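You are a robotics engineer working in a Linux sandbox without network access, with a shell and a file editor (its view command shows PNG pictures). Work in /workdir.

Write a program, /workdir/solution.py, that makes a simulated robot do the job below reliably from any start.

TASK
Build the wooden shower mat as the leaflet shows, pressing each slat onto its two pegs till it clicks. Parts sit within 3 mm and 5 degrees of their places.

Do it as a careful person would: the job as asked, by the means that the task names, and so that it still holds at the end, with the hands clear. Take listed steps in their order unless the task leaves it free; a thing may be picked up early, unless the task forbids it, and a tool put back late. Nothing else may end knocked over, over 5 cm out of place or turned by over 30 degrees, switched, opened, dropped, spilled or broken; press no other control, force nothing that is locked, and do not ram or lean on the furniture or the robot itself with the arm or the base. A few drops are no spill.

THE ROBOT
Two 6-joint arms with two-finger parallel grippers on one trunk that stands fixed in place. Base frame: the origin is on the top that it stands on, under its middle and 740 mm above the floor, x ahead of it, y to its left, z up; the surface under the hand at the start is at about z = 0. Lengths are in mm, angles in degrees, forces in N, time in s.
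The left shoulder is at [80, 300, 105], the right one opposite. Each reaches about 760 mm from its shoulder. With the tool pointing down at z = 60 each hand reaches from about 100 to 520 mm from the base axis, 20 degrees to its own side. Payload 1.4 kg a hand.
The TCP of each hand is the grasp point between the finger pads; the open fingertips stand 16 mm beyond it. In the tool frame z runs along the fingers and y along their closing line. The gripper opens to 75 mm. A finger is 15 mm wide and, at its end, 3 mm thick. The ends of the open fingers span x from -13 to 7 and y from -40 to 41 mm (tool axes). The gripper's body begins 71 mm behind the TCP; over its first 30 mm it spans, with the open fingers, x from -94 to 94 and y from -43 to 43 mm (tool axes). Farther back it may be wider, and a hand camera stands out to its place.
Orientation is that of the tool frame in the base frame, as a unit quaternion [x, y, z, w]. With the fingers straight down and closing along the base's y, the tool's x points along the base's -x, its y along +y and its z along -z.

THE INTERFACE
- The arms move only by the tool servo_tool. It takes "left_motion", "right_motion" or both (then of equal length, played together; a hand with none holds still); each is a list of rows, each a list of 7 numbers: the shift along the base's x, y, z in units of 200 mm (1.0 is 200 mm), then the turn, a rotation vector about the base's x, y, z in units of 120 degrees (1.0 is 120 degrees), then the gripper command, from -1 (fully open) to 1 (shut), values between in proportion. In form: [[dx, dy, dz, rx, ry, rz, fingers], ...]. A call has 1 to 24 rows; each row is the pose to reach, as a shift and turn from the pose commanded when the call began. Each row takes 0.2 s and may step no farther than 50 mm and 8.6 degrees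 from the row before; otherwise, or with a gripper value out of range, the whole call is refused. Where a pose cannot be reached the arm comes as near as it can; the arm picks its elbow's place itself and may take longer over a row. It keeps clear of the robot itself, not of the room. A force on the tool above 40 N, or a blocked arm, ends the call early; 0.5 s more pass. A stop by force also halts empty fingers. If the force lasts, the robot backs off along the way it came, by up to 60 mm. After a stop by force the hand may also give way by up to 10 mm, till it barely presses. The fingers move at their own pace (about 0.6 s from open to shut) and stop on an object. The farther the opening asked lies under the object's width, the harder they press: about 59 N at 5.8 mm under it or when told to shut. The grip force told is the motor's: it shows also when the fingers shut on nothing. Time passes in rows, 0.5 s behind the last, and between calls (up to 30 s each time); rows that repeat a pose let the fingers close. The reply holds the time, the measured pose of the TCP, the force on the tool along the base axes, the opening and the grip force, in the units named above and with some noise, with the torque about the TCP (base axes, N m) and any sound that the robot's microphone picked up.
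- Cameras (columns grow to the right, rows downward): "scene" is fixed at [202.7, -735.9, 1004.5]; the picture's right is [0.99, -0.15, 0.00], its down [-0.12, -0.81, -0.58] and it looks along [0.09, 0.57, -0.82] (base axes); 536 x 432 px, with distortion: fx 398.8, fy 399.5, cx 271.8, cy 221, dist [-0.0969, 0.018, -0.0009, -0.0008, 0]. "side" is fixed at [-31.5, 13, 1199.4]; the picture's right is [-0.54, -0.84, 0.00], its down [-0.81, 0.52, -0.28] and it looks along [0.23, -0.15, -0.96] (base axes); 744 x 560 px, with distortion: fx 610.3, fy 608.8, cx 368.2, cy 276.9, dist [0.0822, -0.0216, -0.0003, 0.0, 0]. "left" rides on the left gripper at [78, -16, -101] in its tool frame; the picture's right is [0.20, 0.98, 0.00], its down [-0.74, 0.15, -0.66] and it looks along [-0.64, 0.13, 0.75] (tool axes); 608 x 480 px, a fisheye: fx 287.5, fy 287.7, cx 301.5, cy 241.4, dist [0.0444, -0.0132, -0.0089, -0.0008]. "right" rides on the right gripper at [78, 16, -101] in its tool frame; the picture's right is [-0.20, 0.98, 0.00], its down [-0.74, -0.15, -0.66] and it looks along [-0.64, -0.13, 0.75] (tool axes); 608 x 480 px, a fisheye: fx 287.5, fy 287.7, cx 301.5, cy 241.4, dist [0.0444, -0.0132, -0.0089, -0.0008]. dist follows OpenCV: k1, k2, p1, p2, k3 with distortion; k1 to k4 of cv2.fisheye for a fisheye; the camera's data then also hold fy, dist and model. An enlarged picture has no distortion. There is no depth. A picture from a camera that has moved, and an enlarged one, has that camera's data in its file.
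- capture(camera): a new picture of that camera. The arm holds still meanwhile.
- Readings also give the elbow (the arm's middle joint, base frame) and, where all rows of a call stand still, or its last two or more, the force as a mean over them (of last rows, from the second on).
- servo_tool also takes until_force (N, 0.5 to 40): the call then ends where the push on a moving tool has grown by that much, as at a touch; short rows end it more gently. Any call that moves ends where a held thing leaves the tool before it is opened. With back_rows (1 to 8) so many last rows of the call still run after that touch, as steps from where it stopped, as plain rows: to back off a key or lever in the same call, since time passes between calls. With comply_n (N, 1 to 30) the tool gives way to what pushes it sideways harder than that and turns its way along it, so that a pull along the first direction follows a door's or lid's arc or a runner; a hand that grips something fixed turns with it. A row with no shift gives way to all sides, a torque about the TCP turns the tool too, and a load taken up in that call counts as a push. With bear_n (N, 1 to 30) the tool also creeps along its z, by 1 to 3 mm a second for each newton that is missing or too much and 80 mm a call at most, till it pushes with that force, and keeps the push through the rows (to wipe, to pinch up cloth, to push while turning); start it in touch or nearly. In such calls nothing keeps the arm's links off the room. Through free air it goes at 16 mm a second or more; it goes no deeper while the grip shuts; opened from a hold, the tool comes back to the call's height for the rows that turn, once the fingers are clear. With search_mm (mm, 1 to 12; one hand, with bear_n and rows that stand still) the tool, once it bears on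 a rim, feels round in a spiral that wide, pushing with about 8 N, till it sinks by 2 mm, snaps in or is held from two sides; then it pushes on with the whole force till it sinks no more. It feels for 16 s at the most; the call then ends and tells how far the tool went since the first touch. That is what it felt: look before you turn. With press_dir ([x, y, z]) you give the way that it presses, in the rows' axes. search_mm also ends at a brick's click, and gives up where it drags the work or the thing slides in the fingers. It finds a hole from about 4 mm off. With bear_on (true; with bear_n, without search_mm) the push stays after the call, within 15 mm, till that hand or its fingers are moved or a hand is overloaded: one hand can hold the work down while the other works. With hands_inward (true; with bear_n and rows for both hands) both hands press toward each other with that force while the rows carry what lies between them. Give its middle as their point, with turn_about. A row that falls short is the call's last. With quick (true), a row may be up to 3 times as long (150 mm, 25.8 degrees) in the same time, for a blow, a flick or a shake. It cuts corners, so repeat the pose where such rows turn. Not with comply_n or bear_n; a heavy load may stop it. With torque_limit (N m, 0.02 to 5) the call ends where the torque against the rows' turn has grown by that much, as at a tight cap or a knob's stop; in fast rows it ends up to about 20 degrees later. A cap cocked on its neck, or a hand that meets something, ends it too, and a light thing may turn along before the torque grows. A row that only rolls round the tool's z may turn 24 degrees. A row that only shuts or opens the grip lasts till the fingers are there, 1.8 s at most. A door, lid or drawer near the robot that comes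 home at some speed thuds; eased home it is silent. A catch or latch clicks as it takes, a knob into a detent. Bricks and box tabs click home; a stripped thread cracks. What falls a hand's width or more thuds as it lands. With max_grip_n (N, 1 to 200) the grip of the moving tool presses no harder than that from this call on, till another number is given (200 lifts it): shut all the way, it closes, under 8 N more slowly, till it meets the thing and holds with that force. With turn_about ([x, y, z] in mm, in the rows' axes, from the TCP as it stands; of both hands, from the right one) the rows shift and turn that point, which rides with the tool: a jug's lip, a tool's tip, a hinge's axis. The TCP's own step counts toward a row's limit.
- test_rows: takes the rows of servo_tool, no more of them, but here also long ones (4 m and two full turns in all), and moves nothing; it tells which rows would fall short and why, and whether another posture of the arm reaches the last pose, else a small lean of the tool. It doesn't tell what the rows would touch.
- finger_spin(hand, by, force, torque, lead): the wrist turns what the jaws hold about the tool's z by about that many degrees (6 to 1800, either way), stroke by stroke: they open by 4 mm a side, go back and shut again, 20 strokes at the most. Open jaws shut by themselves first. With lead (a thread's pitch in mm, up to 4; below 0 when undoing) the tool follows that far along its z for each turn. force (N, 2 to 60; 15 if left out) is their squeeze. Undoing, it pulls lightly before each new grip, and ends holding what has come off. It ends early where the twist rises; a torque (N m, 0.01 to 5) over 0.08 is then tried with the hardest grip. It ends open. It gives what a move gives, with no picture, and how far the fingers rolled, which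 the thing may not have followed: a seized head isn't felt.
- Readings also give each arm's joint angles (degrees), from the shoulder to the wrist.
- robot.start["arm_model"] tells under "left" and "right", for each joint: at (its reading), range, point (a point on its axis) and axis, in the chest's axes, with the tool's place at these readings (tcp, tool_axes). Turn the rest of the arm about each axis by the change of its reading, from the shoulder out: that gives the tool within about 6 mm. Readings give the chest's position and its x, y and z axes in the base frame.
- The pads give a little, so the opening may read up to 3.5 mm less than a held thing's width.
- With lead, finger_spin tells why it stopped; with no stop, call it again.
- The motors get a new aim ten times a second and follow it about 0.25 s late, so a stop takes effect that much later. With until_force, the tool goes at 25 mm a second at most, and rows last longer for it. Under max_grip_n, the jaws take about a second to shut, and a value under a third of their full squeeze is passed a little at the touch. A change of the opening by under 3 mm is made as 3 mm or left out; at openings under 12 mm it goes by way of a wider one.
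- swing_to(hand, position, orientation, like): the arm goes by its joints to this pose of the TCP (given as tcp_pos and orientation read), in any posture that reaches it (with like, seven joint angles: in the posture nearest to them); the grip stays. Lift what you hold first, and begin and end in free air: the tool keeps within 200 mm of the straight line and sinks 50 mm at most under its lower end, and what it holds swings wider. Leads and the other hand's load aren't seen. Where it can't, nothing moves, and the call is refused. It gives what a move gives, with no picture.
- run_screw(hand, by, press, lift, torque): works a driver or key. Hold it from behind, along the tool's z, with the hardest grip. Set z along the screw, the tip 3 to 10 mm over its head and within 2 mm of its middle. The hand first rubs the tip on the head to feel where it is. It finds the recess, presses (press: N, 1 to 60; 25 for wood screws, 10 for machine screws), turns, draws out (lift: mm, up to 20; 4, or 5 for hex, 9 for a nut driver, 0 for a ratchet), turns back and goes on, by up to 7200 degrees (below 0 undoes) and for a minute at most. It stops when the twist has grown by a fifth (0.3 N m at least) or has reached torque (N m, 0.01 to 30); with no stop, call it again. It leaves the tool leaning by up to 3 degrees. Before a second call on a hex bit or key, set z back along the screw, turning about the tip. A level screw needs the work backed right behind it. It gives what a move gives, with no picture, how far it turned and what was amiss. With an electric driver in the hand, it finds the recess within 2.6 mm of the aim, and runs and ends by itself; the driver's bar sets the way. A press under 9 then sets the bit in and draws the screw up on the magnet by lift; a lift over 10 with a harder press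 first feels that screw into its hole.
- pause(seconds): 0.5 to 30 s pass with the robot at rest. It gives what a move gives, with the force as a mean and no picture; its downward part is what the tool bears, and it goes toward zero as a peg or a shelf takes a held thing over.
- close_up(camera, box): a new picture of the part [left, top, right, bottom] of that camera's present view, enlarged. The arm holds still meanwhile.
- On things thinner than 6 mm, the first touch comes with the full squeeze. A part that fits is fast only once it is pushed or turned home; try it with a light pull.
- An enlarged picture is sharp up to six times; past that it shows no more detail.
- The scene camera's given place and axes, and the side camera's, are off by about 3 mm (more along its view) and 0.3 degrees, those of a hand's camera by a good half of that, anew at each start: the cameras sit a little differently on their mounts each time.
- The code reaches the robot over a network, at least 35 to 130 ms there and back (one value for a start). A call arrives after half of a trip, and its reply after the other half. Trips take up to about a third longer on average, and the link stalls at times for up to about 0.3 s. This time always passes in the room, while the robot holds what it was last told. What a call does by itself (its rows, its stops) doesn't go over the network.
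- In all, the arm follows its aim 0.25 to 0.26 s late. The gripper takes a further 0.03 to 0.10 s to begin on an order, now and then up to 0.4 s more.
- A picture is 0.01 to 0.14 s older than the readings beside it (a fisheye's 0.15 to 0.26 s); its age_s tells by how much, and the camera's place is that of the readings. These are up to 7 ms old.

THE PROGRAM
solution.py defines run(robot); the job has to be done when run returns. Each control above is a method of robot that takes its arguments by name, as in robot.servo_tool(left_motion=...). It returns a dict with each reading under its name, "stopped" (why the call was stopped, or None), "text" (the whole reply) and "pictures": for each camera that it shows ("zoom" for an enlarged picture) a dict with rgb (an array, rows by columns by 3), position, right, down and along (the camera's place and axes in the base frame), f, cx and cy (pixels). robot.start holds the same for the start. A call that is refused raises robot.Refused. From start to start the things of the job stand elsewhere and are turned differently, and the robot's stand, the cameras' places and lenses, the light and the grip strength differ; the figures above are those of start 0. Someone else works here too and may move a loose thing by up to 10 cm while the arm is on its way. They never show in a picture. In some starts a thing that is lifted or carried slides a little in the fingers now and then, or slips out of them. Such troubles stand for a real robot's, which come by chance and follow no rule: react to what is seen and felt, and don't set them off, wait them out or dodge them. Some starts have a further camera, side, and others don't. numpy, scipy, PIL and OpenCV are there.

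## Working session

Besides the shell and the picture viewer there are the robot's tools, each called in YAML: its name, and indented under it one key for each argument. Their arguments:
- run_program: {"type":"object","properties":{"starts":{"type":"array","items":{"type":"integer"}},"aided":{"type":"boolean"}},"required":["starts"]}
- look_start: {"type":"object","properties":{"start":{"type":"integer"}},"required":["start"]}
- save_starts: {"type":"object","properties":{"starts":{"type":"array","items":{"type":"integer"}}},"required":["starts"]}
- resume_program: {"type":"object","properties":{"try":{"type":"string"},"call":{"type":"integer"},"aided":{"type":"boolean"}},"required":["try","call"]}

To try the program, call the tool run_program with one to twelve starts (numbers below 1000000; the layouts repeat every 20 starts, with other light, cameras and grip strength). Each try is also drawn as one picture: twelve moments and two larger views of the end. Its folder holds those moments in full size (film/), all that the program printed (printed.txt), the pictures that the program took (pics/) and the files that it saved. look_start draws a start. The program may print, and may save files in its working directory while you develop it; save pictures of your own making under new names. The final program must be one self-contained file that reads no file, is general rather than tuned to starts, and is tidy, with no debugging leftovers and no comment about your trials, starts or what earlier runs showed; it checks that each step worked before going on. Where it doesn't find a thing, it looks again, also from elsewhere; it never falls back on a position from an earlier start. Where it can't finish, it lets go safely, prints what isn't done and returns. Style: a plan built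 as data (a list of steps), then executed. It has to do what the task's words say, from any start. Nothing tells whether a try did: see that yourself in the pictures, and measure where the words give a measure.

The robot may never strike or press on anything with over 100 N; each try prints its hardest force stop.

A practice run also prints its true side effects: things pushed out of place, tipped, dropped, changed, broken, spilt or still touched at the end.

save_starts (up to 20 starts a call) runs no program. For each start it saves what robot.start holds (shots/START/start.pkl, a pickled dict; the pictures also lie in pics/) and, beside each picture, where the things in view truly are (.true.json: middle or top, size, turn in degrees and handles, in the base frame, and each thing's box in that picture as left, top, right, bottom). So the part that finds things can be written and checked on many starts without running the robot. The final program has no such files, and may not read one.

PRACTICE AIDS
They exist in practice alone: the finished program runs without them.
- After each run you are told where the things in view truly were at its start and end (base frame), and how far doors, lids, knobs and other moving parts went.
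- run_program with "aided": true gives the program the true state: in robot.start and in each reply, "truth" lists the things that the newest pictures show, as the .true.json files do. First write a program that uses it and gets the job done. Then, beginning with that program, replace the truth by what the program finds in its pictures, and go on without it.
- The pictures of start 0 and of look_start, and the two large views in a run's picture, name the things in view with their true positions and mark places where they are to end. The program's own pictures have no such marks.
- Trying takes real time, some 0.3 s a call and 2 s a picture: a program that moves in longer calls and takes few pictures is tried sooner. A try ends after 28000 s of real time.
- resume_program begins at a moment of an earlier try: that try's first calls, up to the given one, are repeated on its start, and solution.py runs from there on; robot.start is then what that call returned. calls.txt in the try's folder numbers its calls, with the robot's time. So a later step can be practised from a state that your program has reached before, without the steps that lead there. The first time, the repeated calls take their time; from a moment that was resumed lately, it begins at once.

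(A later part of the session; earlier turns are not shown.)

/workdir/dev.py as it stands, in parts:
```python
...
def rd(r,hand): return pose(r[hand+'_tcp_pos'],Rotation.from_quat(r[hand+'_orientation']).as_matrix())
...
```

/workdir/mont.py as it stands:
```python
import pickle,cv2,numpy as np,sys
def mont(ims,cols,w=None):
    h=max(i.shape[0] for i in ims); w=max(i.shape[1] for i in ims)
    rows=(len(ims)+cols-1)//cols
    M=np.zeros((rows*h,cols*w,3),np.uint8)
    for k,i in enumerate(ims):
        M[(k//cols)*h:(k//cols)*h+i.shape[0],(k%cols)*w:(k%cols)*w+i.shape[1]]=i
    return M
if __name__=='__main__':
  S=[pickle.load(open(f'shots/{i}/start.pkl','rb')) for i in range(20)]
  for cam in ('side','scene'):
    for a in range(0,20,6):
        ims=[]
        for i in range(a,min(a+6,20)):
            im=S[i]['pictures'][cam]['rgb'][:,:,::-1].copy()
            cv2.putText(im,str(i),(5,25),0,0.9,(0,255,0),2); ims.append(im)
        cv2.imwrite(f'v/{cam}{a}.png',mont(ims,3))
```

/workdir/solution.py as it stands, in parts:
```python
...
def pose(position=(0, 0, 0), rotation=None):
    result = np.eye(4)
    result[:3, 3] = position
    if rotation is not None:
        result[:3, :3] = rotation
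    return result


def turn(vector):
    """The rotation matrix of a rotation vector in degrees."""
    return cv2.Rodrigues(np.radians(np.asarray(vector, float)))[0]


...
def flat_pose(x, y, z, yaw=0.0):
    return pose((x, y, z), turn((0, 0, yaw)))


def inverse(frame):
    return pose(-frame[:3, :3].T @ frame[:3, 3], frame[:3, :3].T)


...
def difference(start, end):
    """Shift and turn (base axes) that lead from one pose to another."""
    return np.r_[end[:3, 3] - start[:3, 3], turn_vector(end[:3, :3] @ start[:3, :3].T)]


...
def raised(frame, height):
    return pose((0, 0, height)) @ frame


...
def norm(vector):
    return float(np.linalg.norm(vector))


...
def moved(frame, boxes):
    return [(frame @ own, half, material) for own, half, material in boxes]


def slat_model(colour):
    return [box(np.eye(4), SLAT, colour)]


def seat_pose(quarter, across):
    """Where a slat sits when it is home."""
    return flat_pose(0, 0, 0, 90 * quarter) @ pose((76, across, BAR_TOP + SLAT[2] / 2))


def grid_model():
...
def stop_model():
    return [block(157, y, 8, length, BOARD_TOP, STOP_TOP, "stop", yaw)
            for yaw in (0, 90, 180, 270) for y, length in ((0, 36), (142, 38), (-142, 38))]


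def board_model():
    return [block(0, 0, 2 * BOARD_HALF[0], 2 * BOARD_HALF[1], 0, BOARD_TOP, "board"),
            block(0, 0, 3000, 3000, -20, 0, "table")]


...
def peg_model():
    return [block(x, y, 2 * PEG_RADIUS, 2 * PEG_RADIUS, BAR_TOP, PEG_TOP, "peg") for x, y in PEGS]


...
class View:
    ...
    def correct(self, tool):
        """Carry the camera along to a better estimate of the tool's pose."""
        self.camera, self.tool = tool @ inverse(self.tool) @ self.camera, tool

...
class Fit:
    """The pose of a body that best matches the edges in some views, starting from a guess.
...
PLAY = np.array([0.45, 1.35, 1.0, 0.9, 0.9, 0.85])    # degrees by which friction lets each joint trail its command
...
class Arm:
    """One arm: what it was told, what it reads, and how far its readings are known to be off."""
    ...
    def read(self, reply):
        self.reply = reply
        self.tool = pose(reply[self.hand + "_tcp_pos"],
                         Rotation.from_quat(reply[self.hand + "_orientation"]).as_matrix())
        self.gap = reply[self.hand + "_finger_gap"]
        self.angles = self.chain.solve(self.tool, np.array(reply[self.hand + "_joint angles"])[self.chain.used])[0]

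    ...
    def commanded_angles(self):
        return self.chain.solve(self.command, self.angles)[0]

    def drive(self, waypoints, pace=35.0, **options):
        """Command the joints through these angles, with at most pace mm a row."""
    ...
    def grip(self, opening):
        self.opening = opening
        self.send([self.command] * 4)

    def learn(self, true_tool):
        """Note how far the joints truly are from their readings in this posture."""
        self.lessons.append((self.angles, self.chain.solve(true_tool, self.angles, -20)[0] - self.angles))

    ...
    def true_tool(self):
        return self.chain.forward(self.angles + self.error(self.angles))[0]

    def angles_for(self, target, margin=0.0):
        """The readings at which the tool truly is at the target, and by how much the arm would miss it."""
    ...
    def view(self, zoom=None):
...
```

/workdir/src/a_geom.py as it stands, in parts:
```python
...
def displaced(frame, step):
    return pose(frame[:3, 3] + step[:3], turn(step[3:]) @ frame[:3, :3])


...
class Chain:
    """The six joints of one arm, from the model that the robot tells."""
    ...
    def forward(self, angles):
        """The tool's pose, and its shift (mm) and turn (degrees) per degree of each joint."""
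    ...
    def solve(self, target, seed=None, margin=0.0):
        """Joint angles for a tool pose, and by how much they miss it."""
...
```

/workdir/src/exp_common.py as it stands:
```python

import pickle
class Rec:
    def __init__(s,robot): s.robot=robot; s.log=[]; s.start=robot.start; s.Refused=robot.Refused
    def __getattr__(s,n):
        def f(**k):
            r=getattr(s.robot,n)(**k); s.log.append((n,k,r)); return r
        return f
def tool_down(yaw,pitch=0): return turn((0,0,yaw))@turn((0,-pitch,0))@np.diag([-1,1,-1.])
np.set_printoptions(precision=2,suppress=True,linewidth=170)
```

```bash
cd /workdir; ls runs runs/006_start0; cat runs/006_start0/calls.txt | cut -c1-200; cat runs/006_start0/printed.txt | cut -c1-250
```

```text
runs:
002_start0
003_start0
004_start0
005_start0
006_start0

runs/006_start0:
calls.txt
film
film.png
log.pkl
pics
printed.txt
solution.py
1 2.3 s servo_tool
2 2.3 s capture
3 4.1 s servo_tool
4 4.8 s servo_tool
5 4.9 s capture
6 5.8 s servo_tool
7 6.5 s servo_tool
8 6.5 s capture
9 8.2 s servo_tool
10 9.0 s servo_tool
11 9.8 s servo_tool
12 10.6 s servo_tool
13 10.6 s capture
14 12.2 s servo_tool
15 13.2 s servo_tool
16 13.2 s capture
17 16.0 s servo_tool
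18 18.4 s servo_tool
19 18.5 s close_up
20 20.8 s servo_tool
21 23.2 s servo_tool
22 23.2 s capture
23 24.3 s servo_tool
24 25.2 s servo_tool
25 26.0 s servo_tool
26 26.0 s capture
27 26.9 s servo_tool
28 27.8 s servo_tool
29 28.8 s servo_tool
30 28.8 s capture
31 29.7 s servo_tool
32 30.5 s servo_tool
33 31.2 s servo_tool
34 31.3 s capture
35 32.2 s servo_tool
36 32.9 s servo_tool
37 33.9 s servo_tool
38 34.0 s capture
39 36.7 s servo_tool
40 36.8 s capture
41 39.5 s servo_tool
42 39.5 s capture
43 42.2 s servo_tool
44 42.3 s capture
45 43.3 s servo_tool
46 43.4 s capture
47 44.3 s servo_tool
48 44.4 s capture
  locate 0 1497 0.88 [-0.17  9.89 -2.15  2.2   1.89  1.25]
   nudge [ 0.31  0.1  -0.2   0.35  0.29  0.66]
slat [257.52 163.21  24.38] [  0.95   2.12 -13.96] 89 0.6953125 [0.47 0.26 0.82 1.53 0.53 0.28]
   nudge [ 0.01  0.84  0.12  0.03 -0.01  0.39]
slat [248.9 165.1  21.8] [  0.94   1.26 -14.21] 122 0.953125 [0.28 0.19 0.53 1.31 0.45 0.18]
   nudge [ 0.04  0.28 -0.21  0.29 -0.29 -0.03]
   nudge [ 0.05 -0.09  0.13  0.03  0.17  0.25]
at grasp [-1.54  2.54 -2.89  0.3   0.78  0.22]
39.3 59.0
  held [-1.37 -2.74 -1.82  0.02 -0.41  0.34] 63 0.78 [0.31 0.4  0.52 1.87 0.39 0.37]
  locate 0 1150 0.87 [ 7.85 -2.    2.41 -1.47 -0.83  1.79]
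  held [-1.23 -4.32 -2.13  0.28 -0.22  0.57] 70 0.96 [0.32 0.26 0.47 1.53 0.35 0.24]
hover 45 [ 5.56 -5.05 48.34 -3.21 -0.43  3.22]
   nudge [ 0.11 -0.32  0.82 -0.08  0.1   0.22]
   nudge [-0.26 -0.16  0.55  0.11 -0.2  -0.12]
  locate 0 945 0.88 [-3.97  4.43 -3.24  1.89  0.83 -1.72]
  held [-2.23 -3.56 -2.01  0.24 -0.41  0.2 ] 67 0.97 [0.33 0.25 0.61 1.53 0.44 0.22]
hover 20 [-5.01  6.88 15.27  1.9   1.34 -1.24]
   nudge [-0.02  0.11  0.18  0.53  0.25  0.04]
   nudge [ 0.    0.1   0.22  0.16  0.1  -0.13]
  locate 0 935 0.88 [-1.06  2.01 -1.74  0.52  0.38 -0.36]
  held [-1.23 -3.81 -0.62  0.11 -1.28  0.12] 79 0.99 [0.28 0.24 0.51 1.61 0.38 0.22]
hover 15 [-2.63  4.37  9.9   0.06  0.53 -0.37]
   nudge [ 0.26 -0.41  0.99 -0.38  0.14  0.15]
   nudge [-0.09 -0.03  0.4  -0.14 -0.03  0.05]
  locate 0 986 0.88 [-0.49 -0.03  0.83 -0.   -0.09 -0.14]
  held [-1.15 -3.59 -0.87  0.34 -1.03  0.08] 74 0.94 [0.36 0.29 0.59 1.96 0.37 0.24]
hover 13 [-1.06  1.64 12.37  0.41  0.36 -0.04]
   nudge [-0.04  0.08  0.18  0.34  0.15  0.06]
   nudge [-0.05  0.05  0.08  0.24  0.02  0.  ]
  locate 0 967 0.88 [-0.81  0.64 -1.05  0.24  0.24 -0.13]
  held [-0.97 -3.27 -0.55 -0.13 -1.01  0.16] 74 0.96 [0.39 0.27 0.56 1.84 0.37 0.24]
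hover 13 [-1.43  2.15 10.85  0.54  0.02 -0.05]
clock: 36.7
left_tcp_pos: [348.6, 17.9, 53.9]
left_orientation: [0.708, 0.688, -0.093, 0.132]
left_ft_force: [6.3, -5.5, 6.3]
left_mean force: [3.8, -3.86, 2.28]
left_ft_torque: [0.41, 0.09, 0.0]
left_finger_gap: 39.1
left_grasp_force: 59.1
left_joint angles: [44.3, 22.9, 0.0, 92.7, 49.3, 79.1, -45.8]
left_elbow: [148.1, 213.9, 348.0]
 : [[1.0, 0.0, 0.0001], [0.0, 1.0, 0.0], [-0.0001, 0.0, 1.0]] None
  locate 0 979 0.87 [-0.55  0.07  0.37  0.07  0.09 -0.13]
  held [-1.07 -3.66 -1.07  0.47  0.77 -0.02] 70 0.92 [0.33 0.28 0.56 1.71 0.38 0.24]
pressed 4 [ 5.83 -5.05 10.49  0.51 -1.16 -0.03]
clock: 39.5
left_tcp_pos: [348.2, 17.9, 53.0]
left_orientation: [0.707, 0.686, -0.092, 0.143]
left_ft_force: [3.3, -3.8, 13.6]
left_mean force: [4.28, -4.31, 11.16]
left_ft_torque: [0.47, 0.25, -0.05]
left_finger_gap: 39.1
left_grasp_force: 58.4
left_joint angles: [44.4, 21.8, 0.0, 94.6, 47.2, 79.1, -45.8]
left_elbow: [144.2, 216.9, 350.0]
 : [[1.0, 0.0, 0.0001], [0.0, 1.0, 0.0], [-0.0001, 0.0, 1.0]] None
  locate 0 966 0.87 [-0.25  0.25  1.41 -0.03  0.02 -0.11]
  held [-0.88 -3.89 -1.04  0.65  1.63 -0.01] 69 0.91 [0.35 0.27 0.57 1.71 0.38 0.23]
pressed 12 [ 5.64 -5.01 10.61  0.46 -2.02 -0.01]
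clock: 42.2
left_tcp_pos: [347.8, 17.7, 51.2]
left_orientation: [0.706, 0.684, -0.092, 0.157]
left_ft_force: [-1.4, 1.6, 25.2]
left_mean force: [0.18, -0.08, 21.2]
left_ft_torque: [0.5, 0.42, -0.08]
left_finger_gap: 39.1
left_grasp_force: 58.7
left_joint angles: [44.4, 20.3, 0.0, 97.3, 44.2, 79.1, -45.7]
left_elbow: [140.0, 222.2, 353.1]
 : [[1.0, 0.0, 0.0003], [0.0, 1.0, 0.0], [-0.0003, 0.0, 1.0]] None
  locate 0 976 0.86 [-0.33  0.49  2.61 -0.03 -0.03 -0.11]
  held [-0.71 -4.   -1.45  1.14  2.7   0.04] 77 0.95 [0.36 0.26 0.53 1.63 0.34 0.22]
pressed 25 [ 5.33 -4.98 10.88  0.35 -2.77 -0.11]
```

View /workdir/start0/pics/000_scene.png

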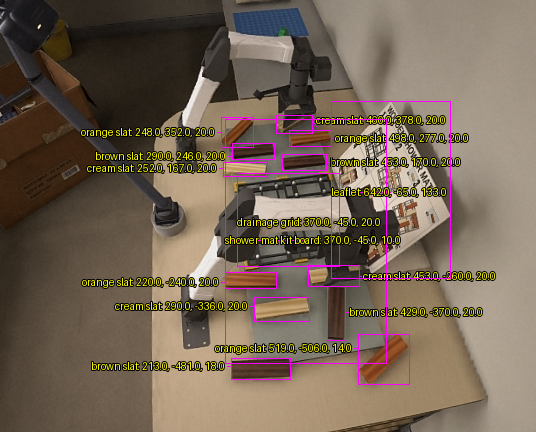

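```bash
cd /workdir; cat > t6.py <<'E'
from dev import *
st=pickle.load(open('shots/0/start.pkl','rb'))
for run in ('003','005','006'):
    log=pickle.load(open(f'runs/{run}_start0/log.pkl','rb'))
    for hand in ('left','right'):
        ch=Chain(st,hand); cmd=rd(st,hand); X=[];Y=[];Q=[]
        for i,(n,k,r) in enumerate(log):
            if n!='servo_tool': continue
            m=k.get(hand+'_motion')
            if m is None: continue
            if 'bear_n' in k: break
            cmd=displaced(cmd,np.array(m[-1][:6])*(200,200,200,120,120,120))
            T=rd(r,hand)
            if r['stopped'] or 'out of reach' in r['text']: cmd=T; continue
            q=ch.solve(T,np.array(r[hand+'_joint angles'])[ch.used])[0]; qc=ch.solve(cmd,q)[0]
            J=ch.forward(q)[1]; J=np.vstack([J[:3]/1000*180/np.pi,J[3:]])
            tau=J.T@np.r_[r[hand+'_ft_force'],r[hand+'_ft_torque']]
            X.append(qc-q);Y.append(tau);Q.append(q)
            if run=='006': print(i+1,q,qc-q,tau)
        if len(X)<5: continue
        X=np.array(X);Y=np.array(Y)
        print(run,hand,len(X))
        for j in range(6):
            p=np.polyfit(X[:,j],Y[:,j],1); print('  j',j+1,'Nm/deg %.3f off %.3f res %.3f'%(p[0],p[1],np.std(Y[:,j]-np.polyval(p,X[:,j]))),'range',X[:,j].min().round(2),X[:,j].max().round(2))
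E
python t6.py
```

```text
003 left 61
  j 1 Nm/deg -0.319 off -0.094 res 0.410 range -2.73 1.45
  j 2 Nm/deg 0.379 off 0.885 res 1.358 range -3.99 1.91
  j 3 Nm/deg -0.735 off 0.703 res 2.379 range -5.53 3.24
  j 4 Nm/deg 0.268 off 0.668 res 1.990 range -5.94 4.63
  j 5 Nm/deg -0.048 off -0.049 res 0.192 range -6.14 1.42
  j 6 Nm/deg -0.040 off -0.126 res 0.219 range -4.06 2.15Traceback (most recent call last):
  File "/workdir/t6.py", line 7, in <module>
    for i,(n,k,r) in enumerate(log):
          ^^^^^^^
ValueError: too many values to unpack (expected 3)
```

```bash
cd /workdir; sed -i "s/for run in ('003','005','006')/for run in ('006',)/" t6.py; python t6.py
```

```text
1 [35.81 25.33 76.13 69.31 90.25  5.07] [-0.04 -0.07 -0.05 -0.62  0.75  0.62] [-0.29 -0.2  -0.43 -0.25  0.06 -0.11]
3 [ 36.57 -12.7  126.    52.43  93.82  19.39] [-0.5  -1.4   1.11 -2.3   0.81  0.87] [-0.28 -0.29 -1.34 -0.81  0.18 -0.11]
4 [ 36.38 -14.   126.91  50.47  94.91  20.91] [-0.76 -1.45  1.2  -1.25  0.61  0.19] [ 0.04 -0.45 -2.04 -1.31 -0.07  0.  ]
6 [ 36.49  -9.68 127.8   47.43  94.78  20.94] [-0.57  0.59  0.34 -1.04 -0.34 -0.74] [-0.02 -0.81 -1.24 -0.23 -0.02  0.04]
7 [ 35.93  -8.25 128.27  46.42  94.43  20.58] [-0.46  0.51  0.88 -0.93 -0.89 -1.24] [ 0.44 -0.72 -0.78  0.11 -0.32  0.22]
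9 [ 35.95  -8.15 128.37  46.32  94.37  20.49] [-0.47  0.41  0.78 -0.83 -0.82 -1.15] [ 0.16 -0.34 -0.03  0.44 -0.13  0.08]
10 [ 36.49  -8.4  132.77  42.91  94.57  20.59] [ 0.58 -1.81  1.27 -1.98  0.45  0.39] [-0.45 -0.75 -2.66 -1.61  0.32 -0.03]
11 [ 37.12  -9.93 133.83  41.22  94.73  20.96] [ 0.41 -1.63  1.21 -1.19  1.19  0.88] [-0.25 -0.44 -2.11 -1.44  0.12 -0.03]
12 [ 37.12 -10.3  134.17  40.96  95.2   21.24] [-0.01 -1.26  0.87 -0.93  0.73 -0.28] [ 0.14 -0.6  -2.1  -1.2  -0.14  0.06]
14 [ 37.17 -10.32 134.17  40.97  95.2   21.15] [-0.06 -1.24  0.87 -0.94  0.72 -0.2 ] [-0.16 -0.6  -2.55 -1.63 -0.    0.12]
15 [ 36.8  -11.96 125.66  50.53  95.05  21.  ] [ 0.28 -1.09 -1.04  2.66 -0.03 -0.02] [ 0.08  0.76  0.66 -0.32 -0.07  0.1 ]
17 [ 34.06 -19.5  124.34  20.27  67.65 -12.92] [-0.39 -0.93 -1.65 -2.36 -1.75 -1.76] [ 0.54  1.55  2.    0.92 -0.07  0.2 ]
18 [ 34.56 -15.9  140.82 -65.45  57.95  15.32] [-0.03  1.    1.09 -4.46 -1.21  1.74] [ 0.43 -1.85 -1.9  -0.92  0.07  0.01]
20 [ 33.95 -19.45 124.59  15.42  64.79 -13.34] [-0.28 -0.98 -1.9   2.49  1.12 -1.34] [ 0.89  2.41  2.9   1.11 -0.23  0.12]
21 [ 43.31  21.17  87.52  56.99  77.35 -44.52] [ 0.31  1.04 -1.48  1.91  1.25 -1.73] [-0.12  1.94  3.9   2.43 -0.07  0.33]
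23 [ 43.92  21.9   90.37  56.06  78.23 -46.18] [ 0.31  1.09  0.74 -1.53  0.69 -1.02] [-0.5  -1.1  -0.83  0.    0.09  0.09]
24 [ 44.34  22.67  91.93  54.45  79.02 -46.98] [ 0.34  1.67  0.18 -0.82  0.8  -1.07] [-0.33 -0.99 -0.63  0.1  -0.03  0.11]
25 [ 43.97  22.83  91.66  54.64  78.73 -47.33] [-0.19  1.51 -1.55  0.79 -0.7  -0.73] [0.01 1.62 3.79 2.49 0.05 0.4 ]
27 [ 43.98  22.82  91.48  54.    78.71 -47.15] [ 0.05 -0.31  0.94 -1.88 -0.16  0.84] [-0.12 -0.52 -1.27 -0.78  0.17 -0.23]
28 [ 44.01  22.62  92.61  52.64  78.8  -46.27] [-0.03 -1.46  0.82 -1.42 -1.15  0.81] [ 0.14 -0.67 -2.55 -1.92  0.1  -0.36]
29 [ 44.04  22.61  92.65  52.27  78.65 -46.44] [-0.03 -1.45 -1.22 -1.06 -1.    0.17] [-0.38  1.55  1.2   0.25  0.3  -0.03]
31 [ 44.23  22.72  92.57  52.45  78.69 -46.36] [ 0.14  0.48 -1.27  0.39  0.42  0.38] [-0.17  1.14  1.85  1.01  0.05  0.08]
32 [ 44.63  22.78  92.29  52.46  79.25 -45.83] [ 0.19  1.76 -1.99  1.28  0.76  0.7 ] [-0.06  1.45  3.63  2.41 -0.01  0.18]
33 [ 44.27  23.17  91.7   52.71  79.08 -45.93] [-0.36  1.38 -1.4   1.04 -0.87 -0.9 ] [ 0.42  1.63  3.98  2.66 -0.11  0.44]
35 [ 44.29  23.16  91.5   52.91  79.08 -45.91] [ 0.07 -0.24  0.32 -0.69 -0.02  0.04] [-0.17 -0.25 -1.03 -0.77  0.11 -0.1 ]
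36 [ 44.32  23.    92.    52.56  79.22 -45.81] [-0.03 -1.43  0.82 -1.24 -0.14 -0.1 ] [-0.16 -0.55 -2.61 -2.06  0.05 -0.27]
37 [ 44.31  22.97  91.9   52.46  79.09 -45.86] [ 0.01 -1.4  -1.08 -1.14 -0.92  0.06] [-0.17  1.88  1.87  0.67  0.2   0.07]
006 left 27
  j 1 Nm/deg -0.513 off -0.041 res 0.276 range -0.76 0.58
  j 2 Nm/deg 0.066 off 0.194 res 1.153 range -1.81 1.76
  j 3 Nm/deg -1.812 off -0.092 res 0.781 range -1.99 1.27
  j 4 Nm/deg 0.523 off 0.325 res 1.099 range -4.46 2.66
  j 5 Nm/deg -0.006 off 0.021 res 0.145 range -1.75 1.25
  j 6 Nm/deg -0.126 off 0.029 res 0.144 range -1.76 1.74
```

```bash
cd /workdir; cat > t6.py <<'E'
from dev import *
st=pickle.load(open('shots/0/start.pkl','rb'))
log=pickle.load(open(f'runs/006_start0/log.pkl','rb'))
hand='left'
ch=Chain(st,hand); cmd=rd(st,hand); A=[];B=[]
for i,(n,k,r) in enumerate(log):
    if n!='servo_tool': continue
    m=k.get(hand+'_motion')
    if 'bear_n' in k: break
    cmd=displaced(cmd,np.array(m[-1][:6])*(200,200,200,120,120,120))
    T=rd(r,hand)
    q=ch.solve(T,np.array(r[hand+'_joint angles'])[ch.used])[0]; qc=ch.solve(cmd,q)[0]
    J=ch.forward(q)[1]; J=np.vstack([J[:3]/1000*180/np.pi,J[3:]])
    if i<18 or i>19:
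        A.append(-np.linalg.inv(J.T)*(qc-q)); B.append(np.r_[r[hand+'_ft_force'],r[hand+'_ft_torque']])
A=np.array(A);B=np.array(B)
for sl in (slice(0,3),slice(3,6)):
    k,res,*_=np.linalg.lstsq(A[:,sl].reshape(-1,6),B[:,sl].ravel(),rcond=None)
    print(k,np.std(A[:,sl]@k-B[:,sl],axis=0),np.std(B[:,sl],axis=0))
for a,b in zip(A,B): print(b, a@np.array([1.4,1.4,1.4,.17,.17,.17]))
E
python t6.py
```

```text
[0.18 0.65 0.72 0.07 0.21 0.12] [1.21 1.09 0.95] [4.44 3.67 2.95]
[-0.08  0.03  0.02  0.02  0.08  0.04] [0.05 0.06 0.05] [0.09 0.1  0.08]
[ 1.7   0.    0.8  -0.02  0.12 -0.09] [ 0.21  0.07  0.12 -0.03  0.19 -0.12]
[ 4.   -0.9   1.5   0.02  0.15 -0.11] [ 8.3  -9.51  5.74  2.38  2.6  -0.13]
[ 4.7  -3.2   2.    0.01  0.15 -0.1 ] [  7.64 -11.74   5.5    2.7    2.43   0.07]
[ 0.8  -0.6   3.9   0.04  0.09  0.02] [-3.86 -2.07  3.17  0.44 -0.59  0.16]
[-1.7  -1.8   3.8   0.11  0.04  0.15] [-1.26 -3.74  5.38  0.92 -0.01  0.26]
[-1.8   0.1   2.4   0.08  0.08  0.08] [-1.17 -3.79  4.7   0.91 -0.01  0.24]
[ 6.9  -2.5   1.8   0.06  0.12 -0.05] [14.89 -6.86  2.9   2.03  3.84  0.02]
[ 5.9  -2.7   0.5  -0.01  0.15 -0.09] [13.57 -6.62  2.57  1.79  3.49 -0.13]
[ 4.1  -3.6   1.8   0.05  0.17 -0.05] [ 8.6  -7.13  1.7   1.7   2.36  0.09]
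[ 6.2  -3.9   1.2   0.01  0.21  0.01] [ 8.36 -7.27  1.79  1.73  2.32  0.08]
[ 0.7  -1.2  -4.2  -0.07 -0.1   0.05] [ 2.7   0.25 -8.01 -0.35  0.05 -0.05]
[-1.3  -1.4  -4.3   0.09  0.13  0.13] [-3.46 -2.64 -7.53 -0.62 -0.88  0.96]
[-1.6  -0.4   4.6   0.09  0.04  0.15] [-4.16 -1.48 10.69  3.37  1.43  1.59]
[-6.9   7.1  -5.   -0.21  0.02  0.01] [-13.04  11.65  -8.05  -3.56  -3.27   0.73]
[0.9  0.6  3.3  0.01 0.16 0.09] [0.69 0.6  5.17 0.06 0.47 0.08]
[ 0.3   0.6   3.   -0.04  0.18  0.08] [-4.77  5.6   2.96 -1.33 -0.94  0.22]
[-7.6   7.   -3.3  -0.01 -0.12  0.09] [-15.66  12.43  -5.52  -3.28  -3.92   0.49]
[ 3.   -2.1   1.3   0.16  0.03 -0.11] [ 7.43 -5.65  4.9   1.8   1.99 -0.36]
[ 5.7  -5.7   0.9   0.15 -0.05 -0.09] [10.77 -9.3   2.73  2.72  2.61 -0.37]
[ 0.6   0.8  -3.8   0.19  0.   -0.01] [-0.9   0.71 -5.96 -0.03 -0.3   0.01]
[-2.5   3.2  -2.6  -0.05  0.   -0.04] [-8.55  8.6  -4.99 -2.29 -2.15  0.14]
[-6.9   7.5  -2.9  -0.15 -0.05 -0.13] [-17.47  17.33  -7.21  -4.63  -4.41   0.24]
[-8.8   6.8  -3.2  -0.02 -0.14  0.09] [-14.77  10.87  -5.04  -2.96  -3.72   0.5 ]
[ 2.7  -2.1   0.4   0.08  0.02  0.02] [ 3.08 -2.36  1.53  0.72  0.82 -0.09]
[ 6.5  -5.8   0.5   0.04  0.07  0.  ] [10.42 -9.55  2.7   2.6   2.67 -0.22]
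[-1.1   1.6  -4.5   0.16 -0.02  0.02] [-0.28  0.29 -5.26  0.09 -0.13  0.01]
```

```bash
cd /workdir; python - <<'E'
import pickle
log=pickle.load(open(f'runs/006_start0/log.pkl','rb'))
for i in (36,38,42,44,46):
    n,k,r=log[i]; print(i+1,n,{a:(b if a!='left_motion' else (len(b),b[-1])) for a,b in k.items()}); t=r['text']; print(t.split('right_tcp')[0],'...',t.split('chest axes')[1][60:400],r['stopped']); print()
E
```

```text
37 servo_tool {'left_motion': (2, [0.02500944272467507, -0.04511911092790427, 0.049566665565997564, -0.016965009854255923, -0.006509116674752872, -0.0014949027649860743, 1.0])}
clock: 33.9
left_tcp_pos: [341.6, 24.5, 55.3]
left_orientation: [0.708, 0.691, -0.093, 0.111]
left_ft_force: [-1.1, 1.6, -4.5]
left_ft_torque: [0.16, -0.02, 0.02]
left_finger_gap: 39.1
left_grasp_force: 58.6
left_joint angles: [44.3, 23.0, 0.0, 91.8, 52.5, 79.2, -45.8]
left_elbow: [148.1, 213.9, 348.0]
 ...  None

39 servo_tool {'left_motion': (10, [0.0, 0.0, 0.0, 0.0, 0.0, 0.0, 1.0]), 'bear_n': 4, 'press_dir': [0, 0, -1]}
clock: 36.7
left_tcp_pos: [348.6, 17.9, 53.9]
left_orientation: [0.708, 0.688, -0.093, 0.132]
left_ft_force: [6.3, -5.5, 6.3]
left_mean force: [3.8, -3.86, 2.28]
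left_ft_torque: [0.41, 0.09, 0.0]
left_finger_gap: 39.1
left_grasp_force: 59.1
left_joint angles: [44.3, 22.9, 0.0, 92.7, 49.3, 79.1, -45.8]
left_elbow: [148.1, 213.9, 348.0]
 ...  None

43 servo_tool {'left_motion': (10, [0.0, 0.0, 0.0, 0.0, 0.0, 0.0, 1.0]), 'bear_n': 25, 'press_dir': [0, 0, -1]}
clock: 42.2
left_tcp_pos: [347.8, 17.7, 51.2]
left_orientation: [0.706, 0.684, -0.092, 0.157]
left_ft_force: [-1.4, 1.6, 25.2]
left_mean force: [0.18, -0.08, 21.2]
left_ft_torque: [0.5, 0.42, -0.08]
left_finger_gap: 39.1
left_grasp_force: 58.7
left_joint angles: [44.4, 20.3, 0.0, 97.3, 44.2, 79.1, -45.7]
left_elbow: [140.0, 222.2, 353.1]
 ...  None

45 servo_tool {'left_motion': (4, [0.0, 0.0, 0.0, 0.0, 0.0, 0.0, -0.22666666666666657])}
clock: 43.3
left_tcp_pos: [350.5, 14.5, 36.3]
left_orientation: [0.706, 0.684, -0.093, 0.158]
left_ft_force: [0.2, -0.9, 3.1]
left_mean force: [-1.02, 1.57, 21.32]
left_ft_torque: [0.19, 0.21, -0.06]
left_finger_gap: 46.2
left_grasp_force: 0.2
left_joint angles: [44.4, 22.1, 0.0, 98.4, 41.4, 79.0, -45.7]
left_elbow: [145.1, 216.9, 349.9]
 ... 
stops so far: 1, the hardest at 64 N
stopped in row 1 (left hand): the force on the tool passed its limit at 64 N (the readings are from after the stop); the commanded pose is now the measured one stopped in row 1 (left hand): the force on the tool passed its limit at 64 N (the readings are from after the stop); the commanded pose is now the measured one

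47 servo_tool {'left_motion': (2, [-0.0013335596468584754, 0.001514819473067064, 0.20474869951533953, 0.0001581322682204694, 4.750715133971697e-05, -0.0008045521805952621, -0.22666666666666657])}
clock: 44.3
left_tcp_pos: [352.7, 12.4, 61.5]
left_orientation: [0.707, 0.684, -0.093, 0.153]
left_ft_force: [0.2, -0.5, -3.6]
left_ft_torque: [-0.09, -0.09, -0.02]
left_finger_gap: 46.2
left_grasp_force: 0.1
left_joint angles: [44.4, 21.9, 0.0, 92.6, 47.9, 79.0, -45.8]
left_elbow: [145.1, 216.9, 349.9]
 ... so far: 1, the hardest at 64 N None
```

```bash
cd /workdir
cat > src/exp3.py <<'E'
STIFF=np.array([1.4,1.4,1.4,.175,.175,.175])
def grasp(a,p,d=10): return pose((a,0,8-d))@pose((0,0,0),turn((0,-p,0))@np.diag([-1,1,-1.]))@pose((0,0,-16))
def run(robot):
    now=robot.start; st=pickle.load(open('/workdir/shots/0/start.pkl','rb'))
    robot=Rec(robot); robot.start=st
    try: go(robot,now)
    finally: pickle.dump(robot.log,open('log.pkl','wb'))
def go(robot,now):
    A=Arm(robot,'left')
    for n,k,r in pickle.load(open('/workdir/runs/006_start0/log.pkl','rb'))[:37]:
        if n=='servo_tool': A.command=displaced(A.command,np.array(k['left_motion'][-1][:6])*(200,200,200,120,120,120))
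    A.read(now); A.opening=0
    G=flat_pose(370,-45,0); model=grid_model()+stop_model()+board_model()+peg_model()
    H=displaced(inverse(grasp(0,15)),np.array([-0.97,-3.27,-0.55,-0.13,-1.01,0.16]))
    seat=G@seat_pose(1,26)@flat_pose(0,0,0,180)
    A.learn(displaced(seat,np.array([-1.43,2.15,10.85,0.54,0.02,-0.05]))@inverse(H))
    def look(tag):
        nonlocal H
        v=A.view()
        f=Fit([v],model,G,[5,5,5,2,2,2],moved(v.tool@H,slat_model('cream')),reaches=(10,5,3),pivot=v.tool[:3,3])
        v.correct(G@inverse(f.pose)@v.tool); A.lessons=[]; A.learn(v.tool)
        h=Fit([v],slat_model('cream'),v.tool@H,[2,1,2,1,3,1],moved(G,model),reaches=(6,3)); H=inverse(v.tool)@h.pose
        print(tag,difference(seat,v.tool@H),'| err',A.lessons[0][1],'| cmd-q',A.commanded_angles()-A.angles,'| F',A.reply['left_ft_force'],round(f.share,2),round(h.share,2),A.reply['text'].split('chest axes')[1].split('\n',1)[1:] )
        return difference(seat,v.tool@H)
    def push(q,F):
        J=A.chain.forward(q)[1]
        return -F*J[2]*180/np.pi/1000/STIFF
    def glide(goal,F=0,pace=3,least=0.1):
        q=A.angles; ch=goal-q; s=np.where(np.abs(ch)>least,np.sign(ch),0)
        n=int(norm(difference(A.tool,A.chain.forward(goal)[0])[:3])/pace)+1
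        way=[q+s*PLAY*0.8]+[q+ch*np.abs(s)*(i+1)/n+s*PLAY for i in range(n)]
        if F: way+=[way[-1]+push(goal,F)]
        A.drive(way)
    def aim(dx,dy,dz): return A.angles_for(pose((dx,dy,dz))@seat@inverse(H))[0]
    look('start')
    for dx,dy in ((0,0),(2,0),(0,2),(-2,0),(0,-2),(3,0),(0,0)):
        print('== offset',dx,dy)
        for i in range(4):
            glide(aim(dx,dy,13)); e=look('hover')
            if norm(e[:2]-(dx,dy))<0.8 and abs(e[5])<0.4: break
        glide(aim(dx,dy,7)); look('down ')
        q=aim(dx,dy,7); A.drive([A.commanded_angles()+push(A.angles,4)]); e=look('4N   ')
        if (dx,dy)==(0,0) and robot.log and len(robot.log)>40: break
        A.drive([A.angles]); 
        glide(A.angles_for(raised(A.true_tool(),13-e[2]))[0]); look('up   ')
    for F in (8,12,16,20,24,28,32):
        q=A.angles_for(pose((0,0,0))@seat@inverse(H))[0]
        A.drive([q+push(q,F)],pace=6); look('F %d'%F)
    A.drive([A.angles],pace=15); look('unload')
    A.grip(46); A.view()
    glide(A.angles_for(raised(A.true_tool(),40))[0],pace=8); A.view()
E
cat src/[a-c]_*.py src/exp_common.py src/exp3.py > solution.py
```

```text
(no output)
```

resume_program:
  try: "006_start0"
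  call: 37

```text
start 0: the program ran to its end; ended at 99 s after 99 calls; force stops 0; side effects: none; picture: runs/007_start0/film.png
truly, at the start (base frame, mm): cream slat middle [252.0, 167.0, 20.0], turned -14.0 degrees; cream slat middle [290.0, -336.0, 20.0], turned 0.0 degrees; cream slat middle [460.0, 378.0, 20.0], turned 31.0 degrees; cream slat middle [453.0, -260.0, 20.0], turned 0.0 degrees; orange slat middle [248.0, 352.0, 20.0], turned -131.0 degrees; orange slat middle [220.0, -240.0, 20.0], turned 171.0 degrees; orange slat middle [498.0, 277.0, 20.0], turned -178.0 degrees; orange slat middle [519.0, -506.0, 14.0], turned 30.0 degrees; brown slat middle [290.0, 246.0, 20.0], turned 0.0 degrees; brown slat middle [213.0, -481.0, 18.0], turned 173.0 degrees; brown slat middle [453.0, 170.0, 20.0], turned 0.0 degrees; brown slat middle [429.0, -370.0, 20.0], turned -105.0 degrees; drainage grid middle [370.0, -45.0, 20.0], turned -90.0 degrees; shower mat kit board middle [370.0, -45.0, 10.0], turned -90.0 degrees; leaflet middle [642.0, -65.0, 133.0], turned -90.0 degrees
truly, at the end (base frame, mm): cream slat middle [343.0, 32.0, 27.0], turned -90.0 degrees; cream slat middle [290.0, -336.0, 20.0], turned 0.0 degrees; cream slat middle [460.0, 378.0, 20.0], turned 31.0 degrees; cream slat middle [453.0, -260.0, 20.0], turned 0.0 degrees; orange slat middle [248.0, 352.0, 20.0], turned -131.0 degrees; orange slat middle [220.0, -240.0, 20.0], turned 171.0 degrees; orange slat middle [498.0, 277.0, 20.0], turned -178.0 degrees; orange slat middle [519.0, -506.0, 14.0], turned 30.0 degrees; brown slat middle [290.0, 246.0, 20.0], turned 0.0 degrees; brown slat middle [213.0, -482.0, 18.0], turned 174.0 degrees; brown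 slat middle [453.0, 170.0, 20.0], turned 0.0 degrees; brown slat middle [429.0, -370.0, 20.0], turned -105.0 degrees; drainage grid middle [369.0, -44.0, 20.0], turned -90.0 degrees; shower mat kit board middle [370.0, -45.0, 10.0], turned -90.0 degrees; leaflet middle [642.0, -65.0, 133.0], turned -90.0 degrees
0.05] | err [-1.29  2.33 -2.46  3.24  1.03 -0.16] | cmd-q [-0.55 -0.04 -1.47  1.19 -1.28 -1.01] | F [-4.7, 2.7, -3.2] 0.83 0.91 []
down  [1.49 1.56 8.8  0.48 0.33 0.08] | err [-1.33  2.26 -2.71  3.73  1.15 -0.21] | cmd-q [-0.53  1.38  1.06 -1.28 -0.89 -1.02] | F [-0.8, -0.6, 3.7] 0.82 0.95 []
4N    [0.12 0.44 2.49 0.19 0.84 0.02] | err [-1.36  2.24 -2.65  3.61  1.04 -0.13] | cmd-q [-0.5   1.92  1.24 -0.09 -0.39 -0.83] | F [-0.1, -0.6, 6.1] 0.83 0.96 []
up    [ 0.1   0.48  6.13  0.13  0.9  -0.19] | err [-1.44  2.51 -2.53  3.41  0.94 -0.27] | cmd-q [-0.04 -1.55 -1.96  1.95 -0.01 -0.03] | F [0.9, -0.7, -5.6] 0.83 0.89 []
== offset 0 0
hover [ 0.15  0.04 10.09  0.18  0.35 -0.04] | err [-1.67  2.63 -2.43  3.34  0.72 -0.44] | cmd-q [ 0.37 -1.71  0.17  1.03  0.95  0.87] | F [6.7, -5.4, -1.1] 0.83 0.93 []
down  [-0.33  0.84  8.02  0.01  0.32  0.14] | err [-1.69  2.38 -2.49  3.66  0.68 -0.32] | cmd-q [ 0.04 -1.64  1.27 -1.29  0.92  0.06] | F [8.3, -5.6, 1.7] 0.83 0.9 []
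4N    [ 0.23  0.48  5.31 -0.11 -0.04  0.14] | err [-1.64  2.36 -2.58  3.51  0.77 -0.3 ] | cmd-q [ 0.02 -0.6   1.37 -0.    0.92  0.05] | F [4.8, -4.1, 1.8] 0.83 0.91 []
F 8 [-0.12  0.45  2.1   0.03 -0.21  0.06] | err [-1.7   2.19 -2.56  3.5   0.95 -0.32] | cmd-q [-0.06  2.32  1.45  0.86  0.14 -0.16] | F [-1.4, 0.2, 6.6] 0.83 0.99 []
F 12 [ 0.03  0.59  1.84  0.06 -0.3   0.05] | err [-1.6   2.16 -2.67  3.54  1.04 -0.3 ] | cmd-q [ 0.06  3.46  2.17  1.24 -0.07  0.09] | F [-1.0, -0.7, 9.0] 0.84 0.98 []
F 16 [ 0.04  0.58  1.6   0.17 -0.22  0.03] | err [-1.58  2.07 -2.76  3.52  1.09 -0.3 ] | cmd-q [-0.01  4.44  2.96  1.62 -0.01  0.04] | F [-3.0, 2.3, 13.5] 0.83 0.99 []
F 20 [-0.    0.57  1.39  0.18 -0.21 -0.01] | err [-1.58  1.97 -2.71  3.53  1.16 -0.31] | cmd-q [-0.13  5.56  3.63  2.15 -0.09 -0.07] | F [0.7, -0.9, 19.1] 0.83 0.96 []
F 24 [ 0.02 -0.03  0.79  0.2  -0.28 -0.04] | err [-1.63  1.88 -3.03  3.43  1.16 -0.28] | cmd-q [-0.09  6.38  4.22  2.48  0.08  0.15] | F [-0.5, 0.2, 22.1] 0.84 0.96 ['heard: snap']
F 28 [-0.02 -0.02  0.84  0.23 -0.37 -0.07] | err [-1.52  1.35 -3.14  3.41  1.27 -0.26] | cmd-q [-0.14  6.98  5.23  2.54  0.   -0.13] | F [-1.0, -0.4, 25.5] 0.84 0.96 []
F 32 [-0.03 -0.03  0.8   0.24 -0.42 -0.07] | err [-1.56  1.15 -3.21  3.56  1.26 -0.24] | cmd-q [-0.24  8.48  5.73  2.64  0.02 -0.08] | F [0.4, 0.4, 30.6] 0.84 0.96 []
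unload [ 1.49 -3.51  7.84 -3.19 -2.74  1.74] | err [-1.95 -1.41  1.51 -1.27  0.12  1.26] | cmd-q [-0.07  1.17  0.51  0.18 -0.21 -0.06] | F [1.2, -1.1, 3.1] 0.27 0.89 []
```

```bash
cd /workdir; cut -c1-220 runs/007_start0/printed.txt
```

```text
start [-1.41  1.95 10.81  0.53  0.02 -0.05] | err [-1.41  2.16 -2.03  3.41  0.97 -0.31] | cmd-q [ 0.01 -1.43 -1.06 -1.13 -0.92  0.05] | F [-1.2, 2.0, -4.7] 0.88 0.9 []
== offset 0 0
hover [-0.98  1.44 11.51  0.31 -0.02 -0.08] | err [-1.25  2.11 -2.09  3.33  1.15 -0.28] | cmd-q [-0.45 -0.13 -1.36  0.84 -1.16 -0.06] | F [-3.2, 1.6, -3.6] 0.88 0.91 []
hover [-1.08  1.16 12.43  0.22  0.08 -0.11] | err [-1.49  1.88 -1.71  3.16  1.05 -0.31] | cmd-q [-0.16  1.23 -0.89  0.7  -1.04  0.07] | F [-7.8, 7.4, -3.7] 0.89 0.94 []
hover [-0.67  0.79 13.47  0.24  0.15 -0.15] | err [-1.63  1.9  -2.01  3.35  0.94 -0.34] | cmd-q [-0.15  1.36 -1.21 -0.17 -0.14 -0.11] | F [-7.0, 6.9, -1.9] 0.88 0.9 []
hover [-1.71  1.75 11.34  0.6   0.4   0.09] | err [-1.65  2.07 -2.14  3.5   0.91 -0.42] | cmd-q [-0.04 -0.06  0.93 -1.24 -0.03  0.81] | F [2.3, -1.3, 1.5] 0.88 0.91 []
down  [-0.56  0.89  8.27  0.25 -0.01 -0.  ] | err [-1.64  2.07 -2.45  3.84  1.03 -0.23] | cmd-q [ 0.01  0.07  0.89 -1.04 -0.93 -0.63] | F [3.6, -2.2, 2.1] 0.88 0.94 []
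4N    [-0.39  0.59  4.5   0.01 -0.22 -0.02] | err [-1.66  2.   -2.47  3.74  1.08 -0.24] | cmd-q [-0.01  1.09  0.74  0.48 -0.91 -0.62] | F [0.7, -1.4, 2.5] 0.89 0.95 []
up    [-0.42  0.51  9.88  0.35  0.01 -0.23] | err [-1.6   2.3  -2.16  3.1   0.87 -0.39] | cmd-q [ 0.03 -1.55 -0.8   0.55 -0.01 -0.02] | F [-0.6, 0.4, -4.1] 0.86 0.92 []
== offset 2 0
hover [-0.68  0.89 11.45  0.36  0.16 -0.2 ] | err [-1.33  2.27 -2.2   3.31  1.   -0.38] | cmd-q [-0.45 -0.05 -1.46  1.06 -1.01 -0.04] | F [-4.8, 2.5, -3.6] 0.86 0.95 []
hover [ 0.79  0.37 12.55  0.16  0.06 -0.15] | err [-1.22  2.19 -2.4   3.53  1.05 -0.39] | cmd-q [-0.45  1.32 -1.38  0.11 -1.02 -0.02] | F [-8.7, 6.9, -2.7] 0.87 0.93 []
hover [ 1.4   0.67 12.67  0.06  0.15 -0.06] | err [-1.33  2.26 -2.34  3.44  0.86 -0.41] | cmd-q [-0.53 -0.03 -1.01 -0.18  0.01  0.04] | F [-4.1, 3.0, -3.7] 0.86 0.91 []
hover [ 1.46  0.59 12.79  0.08  0.17 -0.02] | err [-1.58  2.28 -2.36  3.43  0.84 -0.42] | cmd-q [-0.24  0.02 -1.07 -0.03 -0.03 -0.08] | F [-4.1, 2.5, -3.4] 0.87 0.89 []
down  [0.77 1.23 8.49 0.14 0.1  0.01] | err [-1.54  2.14 -2.46  3.65  0.92 -0.42] | cmd-q [ 0.02  1.54  0.79 -1.07  0.01  0.02] | F [0.0, -0.1, 5.9] 0.87 0.95 []
4N    [ 0.85  0.85  8.18  0.19 -0.    0.03] | err [-1.53  2.09 -2.45  3.54  0.95 -0.38] | cmd-q [-0.07  2.6   1.4  -0.36  0.01 -0.05] | F [0.3, -0.7, 9.8] 0.87 0.94 []
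up    [ 0.47  1.22 11.26  0.3   0.25 -0.03] | err [-1.5   2.27 -2.17  3.29  0.86 -0.38] | cmd-q [ 0.11 -1.41 -1.04  0.86  0.02  0.12] | F [0.2, -0.7, -3.6] 0.87 0.95 []
== offset 0 2
hover [-0.41  1.9   9.1   0.34  0.28 -0.03] | err [-1.5   2.44 -2.44  3.55  0.86 -0.4 ] | cmd-q [-0.01 -1.78  0.68 -0.42  0.11 -0.03] | F [7.7, -8.2, 1.1] 0.87 0.96 []
down  [ 0.36  0.59  7.52 -0.17 -0.23 -0.02] | err [-1.51  2.25 -2.8   3.91  0.91 -0.4 ] | cmd-q [-0.06 -1.46  0.68 -0.43 -0.01 -0.1 ] | F [6.8, -7.2, 0.2] 0.86 0.93 []
4N    [-0.34  0.51  3.87 -0.31 -0.19  0.09] | err [-1.49  2.35 -2.84  3.94  0.89 -0.29] | cmd-q [-0.12 -0.5   0.98  0.71  0.03  0.03] | F [6.3, -7.1, 3.2] 0.83 0.97 []
up    [-0.35  0.57  6.53 -0.34 -0.1   0.14] | err [-1.59  2.4  -2.28  3.29  0.9  -0.3 ] | cmd-q [-0.07 -1.8  -1.24  1.24 -0.11  0.14] | F [2.9, -1.8, -4.9] 0.84 0.95 []
== offset -2 0
hover [-1.47 -0.04  8.71  0.16 -0.18 -0.03] | err [-1.7   2.36 -2.23  3.25  0.78 -0.45] | cmd-q [ 0.33 -1.49 -1.8   1.95  0.67  0.7 ] | F [1.1, 1.0, -5.5] 0.83 0.9 []
down  [-1.04 -0.36  8.33  0.11 -0.29  0.06] | err [-1.65  2.3  -2.93  4.18  0.94 -0.34] | cmd-q [ 0.05 -0.06  0.76 -0.26 -1.    0.09] | F [6.3, -4.4, 2.4] 0.83 0.94 []
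4N    [-0.43 -0.32  4.48  0.05 -0.71  0.07] | err [-1.72  2.27 -2.53  3.48  1.07 -0.37] | cmd-q [-0.05  0.94  0.96  0.96 -1.01  0.01] | F [1.5, 0.1, 2.1] 0.83 0.93 []
up    [-0.8   0.11  8.04  0.28 -0.53  0.02] | err [-1.53  2.37 -2.3   3.28  0.89 -0.3 ] | cmd-q [ 0.22 -1.6  -1.45  1.32  0.03  0.16] | F [0.0, 0.6, -4.9] 0.83 0.87 []
== offset 0 -2
hover [ 0.37 -0.62 12.15  0.17 -0.33 -0.  ] | err [-1.21  2.31 -2.55  3.28  1.15 -0.23] | cmd-q [-0.16  1.39 -1.72  1.39 -1.09  0.08] | F [-7.3, 5.4, -2.2] 0.83 0.92 []
hover [-0.76  0.66 11.64  0.56  0.24  0.11] | err [-1.43  2.14 -2.44  3.42  1.04 -0.3 ] | cmd-q [-0.09  1.23 -1.22  0.8  -1.15 -0.04] | F [-8.1, 7.3, -3.6] 0.83 0.92 []
hover [ 1.22 -1.25 13.9   0.17 -0.08  0.05] | err [-1.45  2.28 -2.38  3.55  1.01 -0.31] | cmd-q [-0.11  0.07 -0.47 -1.15 -1.26 -0.1 ] | F [-3.4, 3.4, -1.3] 0.83 0.92 []
hover [ 0.48 -0.65 13.01  0.23  0.13  0.08] | err [-1.71  2.44 -2.68  3.54  1.01 -0.37] | cmd-q [ 0.38 -1.33  0.85 -1.17 -0.99 -0.08] | F [7.0, -5.2, 0.8] 0.83 0.94 []
down  [-1.21 -1.02  8.59  0.28  0.27 -0.03] | err [-1.71  2.16 -2.45  3.59  0.92 -0.31] | cmd-q [ 0.4   1.25  1.44 -1.59 -0.01  0.05] | F [0.1, 2.5, 5.0] 0.83 0.87 []
4N    [-0.34 -0.41  7.59  0.63 -0.09  0.05] | err [-1.72  1.92 -3.4   4.59  0.9  -0.31] | cmd-q [ 0.31  1.89  1.21  0.1  -0.47 -0.03] | F [0.6, -0.1, 8.0] 0.83 0.91 []
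up    [-0.3   0.12  4.75  0.4  -0.12  0.03] | err [-1.42  2.39 -2.13  3.02  0.95 -0.27] | cmd-q [ 0.15 -1.49 -0.85  0.76  0.01 -0.  ] | F [-2.4, 0.9, -5.4] 0.83 0.88 []
== offset 3 0
hover [ 2.61 -0.18 13.37  0.29 -0.16  0.05] | err [-1.29  2.33 -2.46  3.24  1.03 -0.16] | cmd-q [-0.55 -0.04 -1.47  1.19 -1.28 -1.01] | F [-4.7, 2.7, -3.2] 0.83 0.91 []
down  [1.49 1.56 8.8  0.48 0.33 0.08] | err [-1.33  2.26 -2.71  3.73  1.15 -0.21] | cmd-q [-0.53  1.38  1.06 -1.28 -0.89 -1.02] | F [-0.8, -0.6, 3.7] 0.82 0.95 []
4N    [0.12 0.44 2.49 0.19 0.84 0.02] | err [-1.36  2.24 -2.65  3.61  1.04 -0.13] | cmd-q [-0.5   1.92  1.24 -0.09 -0.39 -0.83] | F [-0.1, -0.6, 6.1] 0.83 0.96 []
up    [ 0.1   0.48  6.13  0.13  0.9  -0.19] | err [-1.44  2.51 -2.53  3.41  0.94 -0.27] | cmd-q [-0.04 -1.55 -1.96  1.95 -0.01 -0.03] | F [0.9, -0.7, -5.6] 0.83 0.89 []
== offset 0 0
hover [ 0.15  0.04 10.09  0.18  0.35 -0.04] | err [-1.67  2.63 -2.43  3.34  0.72 -0.44] | cmd-q [ 0.37 -1.71  0.17  1.03  0.95  0.87] | F [6.7, -5.4, -1.1] 0.83 0.93 []
down  [-0.33  0.84  8.02  0.01  0.32  0.14] | err [-1.69  2.38 -2.49  3.66  0.68 -0.32] | cmd-q [ 0.04 -1.64  1.27 -1.29  0.92  0.06] | F [8.3, -5.6, 1.7] 0.83 0.9 []
4N    [ 0.23  0.48  5.31 -0.11 -0.04  0.14] | err [-1.64  2.36 -2.58  3.51  0.77 -0.3 ] | cmd-q [ 0.02 -0.6   1.37 -0.    0.92  0.05] | F [4.8, -4.1, 1.8] 0.83 0.91 []
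F 8 [-0.12  0.45  2.1   0.03 -0.21  0.06] | err [-1.7   2.19 -2.56  3.5   0.95 -0.32] | cmd-q [-0.06  2.32  1.45  0.86  0.14 -0.16] | F [-1.4, 0.2, 6.6] 0.83 0.99 []
F 12 [ 0.03  0.59  1.84  0.06 -0.3   0.05] | err [-1.6   2.16 -2.67  3.54  1.04 -0.3 ] | cmd-q [ 0.06  3.46  2.17  1.24 -0.07  0.09] | F [-1.0, -0.7, 9.0] 0.84 0.98 []
F 16 [ 0.04  0.58  1.6   0.17 -0.22  0.03] | err [-1.58  2.07 -2.76  3.52  1.09 -0.3 ] | cmd-q [-0.01  4.44  2.96  1.62 -0.01  0.04] | F [-3.0, 2.3, 13.5] 0.83 0.99 []
F 20 [-0.    0.57  1.39  0.18 -0.21 -0.01] | err [-1.58  1.97 -2.71  3.53  1.16 -0.31] | cmd-q [-0.13  5.56  3.63  2.15 -0.09 -0.07] | F [0.7, -0.9, 19.1] 0.83 0.96 []
F 24 [ 0.02 -0.03  0.79  0.2  -0.28 -0.04] | err [-1.63  1.88 -3.03  3.43  1.16 -0.28] | cmd-q [-0.09  6.38  4.22  2.48  0.08  0.15] | F [-0.5, 0.2, 22.1] 0.84 0.96 ['heard: snap']
F 28 [-0.02 -0.02  0.84  0.23 -0.37 -0.07] | err [-1.52  1.35 -3.14  3.41  1.27 -0.26] | cmd-q [-0.14  6.98  5.23  2.54  0.   -0.13] | F [-1.0, -0.4, 25.5] 0.84 0.96 []
F 32 [-0.03 -0.03  0.8   0.24 -0.42 -0.07] | err [-1.56  1.15 -3.21  3.56  1.26 -0.24] | cmd-q [-0.24  8.48  5.73  2.64  0.02 -0.08] | F [0.4, 0.4, 30.6] 0.84 0.96 []
unload [ 1.49 -3.51  7.84 -3.19 -2.74  1.74] | err [-1.95 -1.41  1.51 -1.27  0.12  1.26] | cmd-q [-0.07  1.17  0.51  0.18 -0.21 -0.06] | F [1.2, -1.1, 3.1] 0.27 0.89 []
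```

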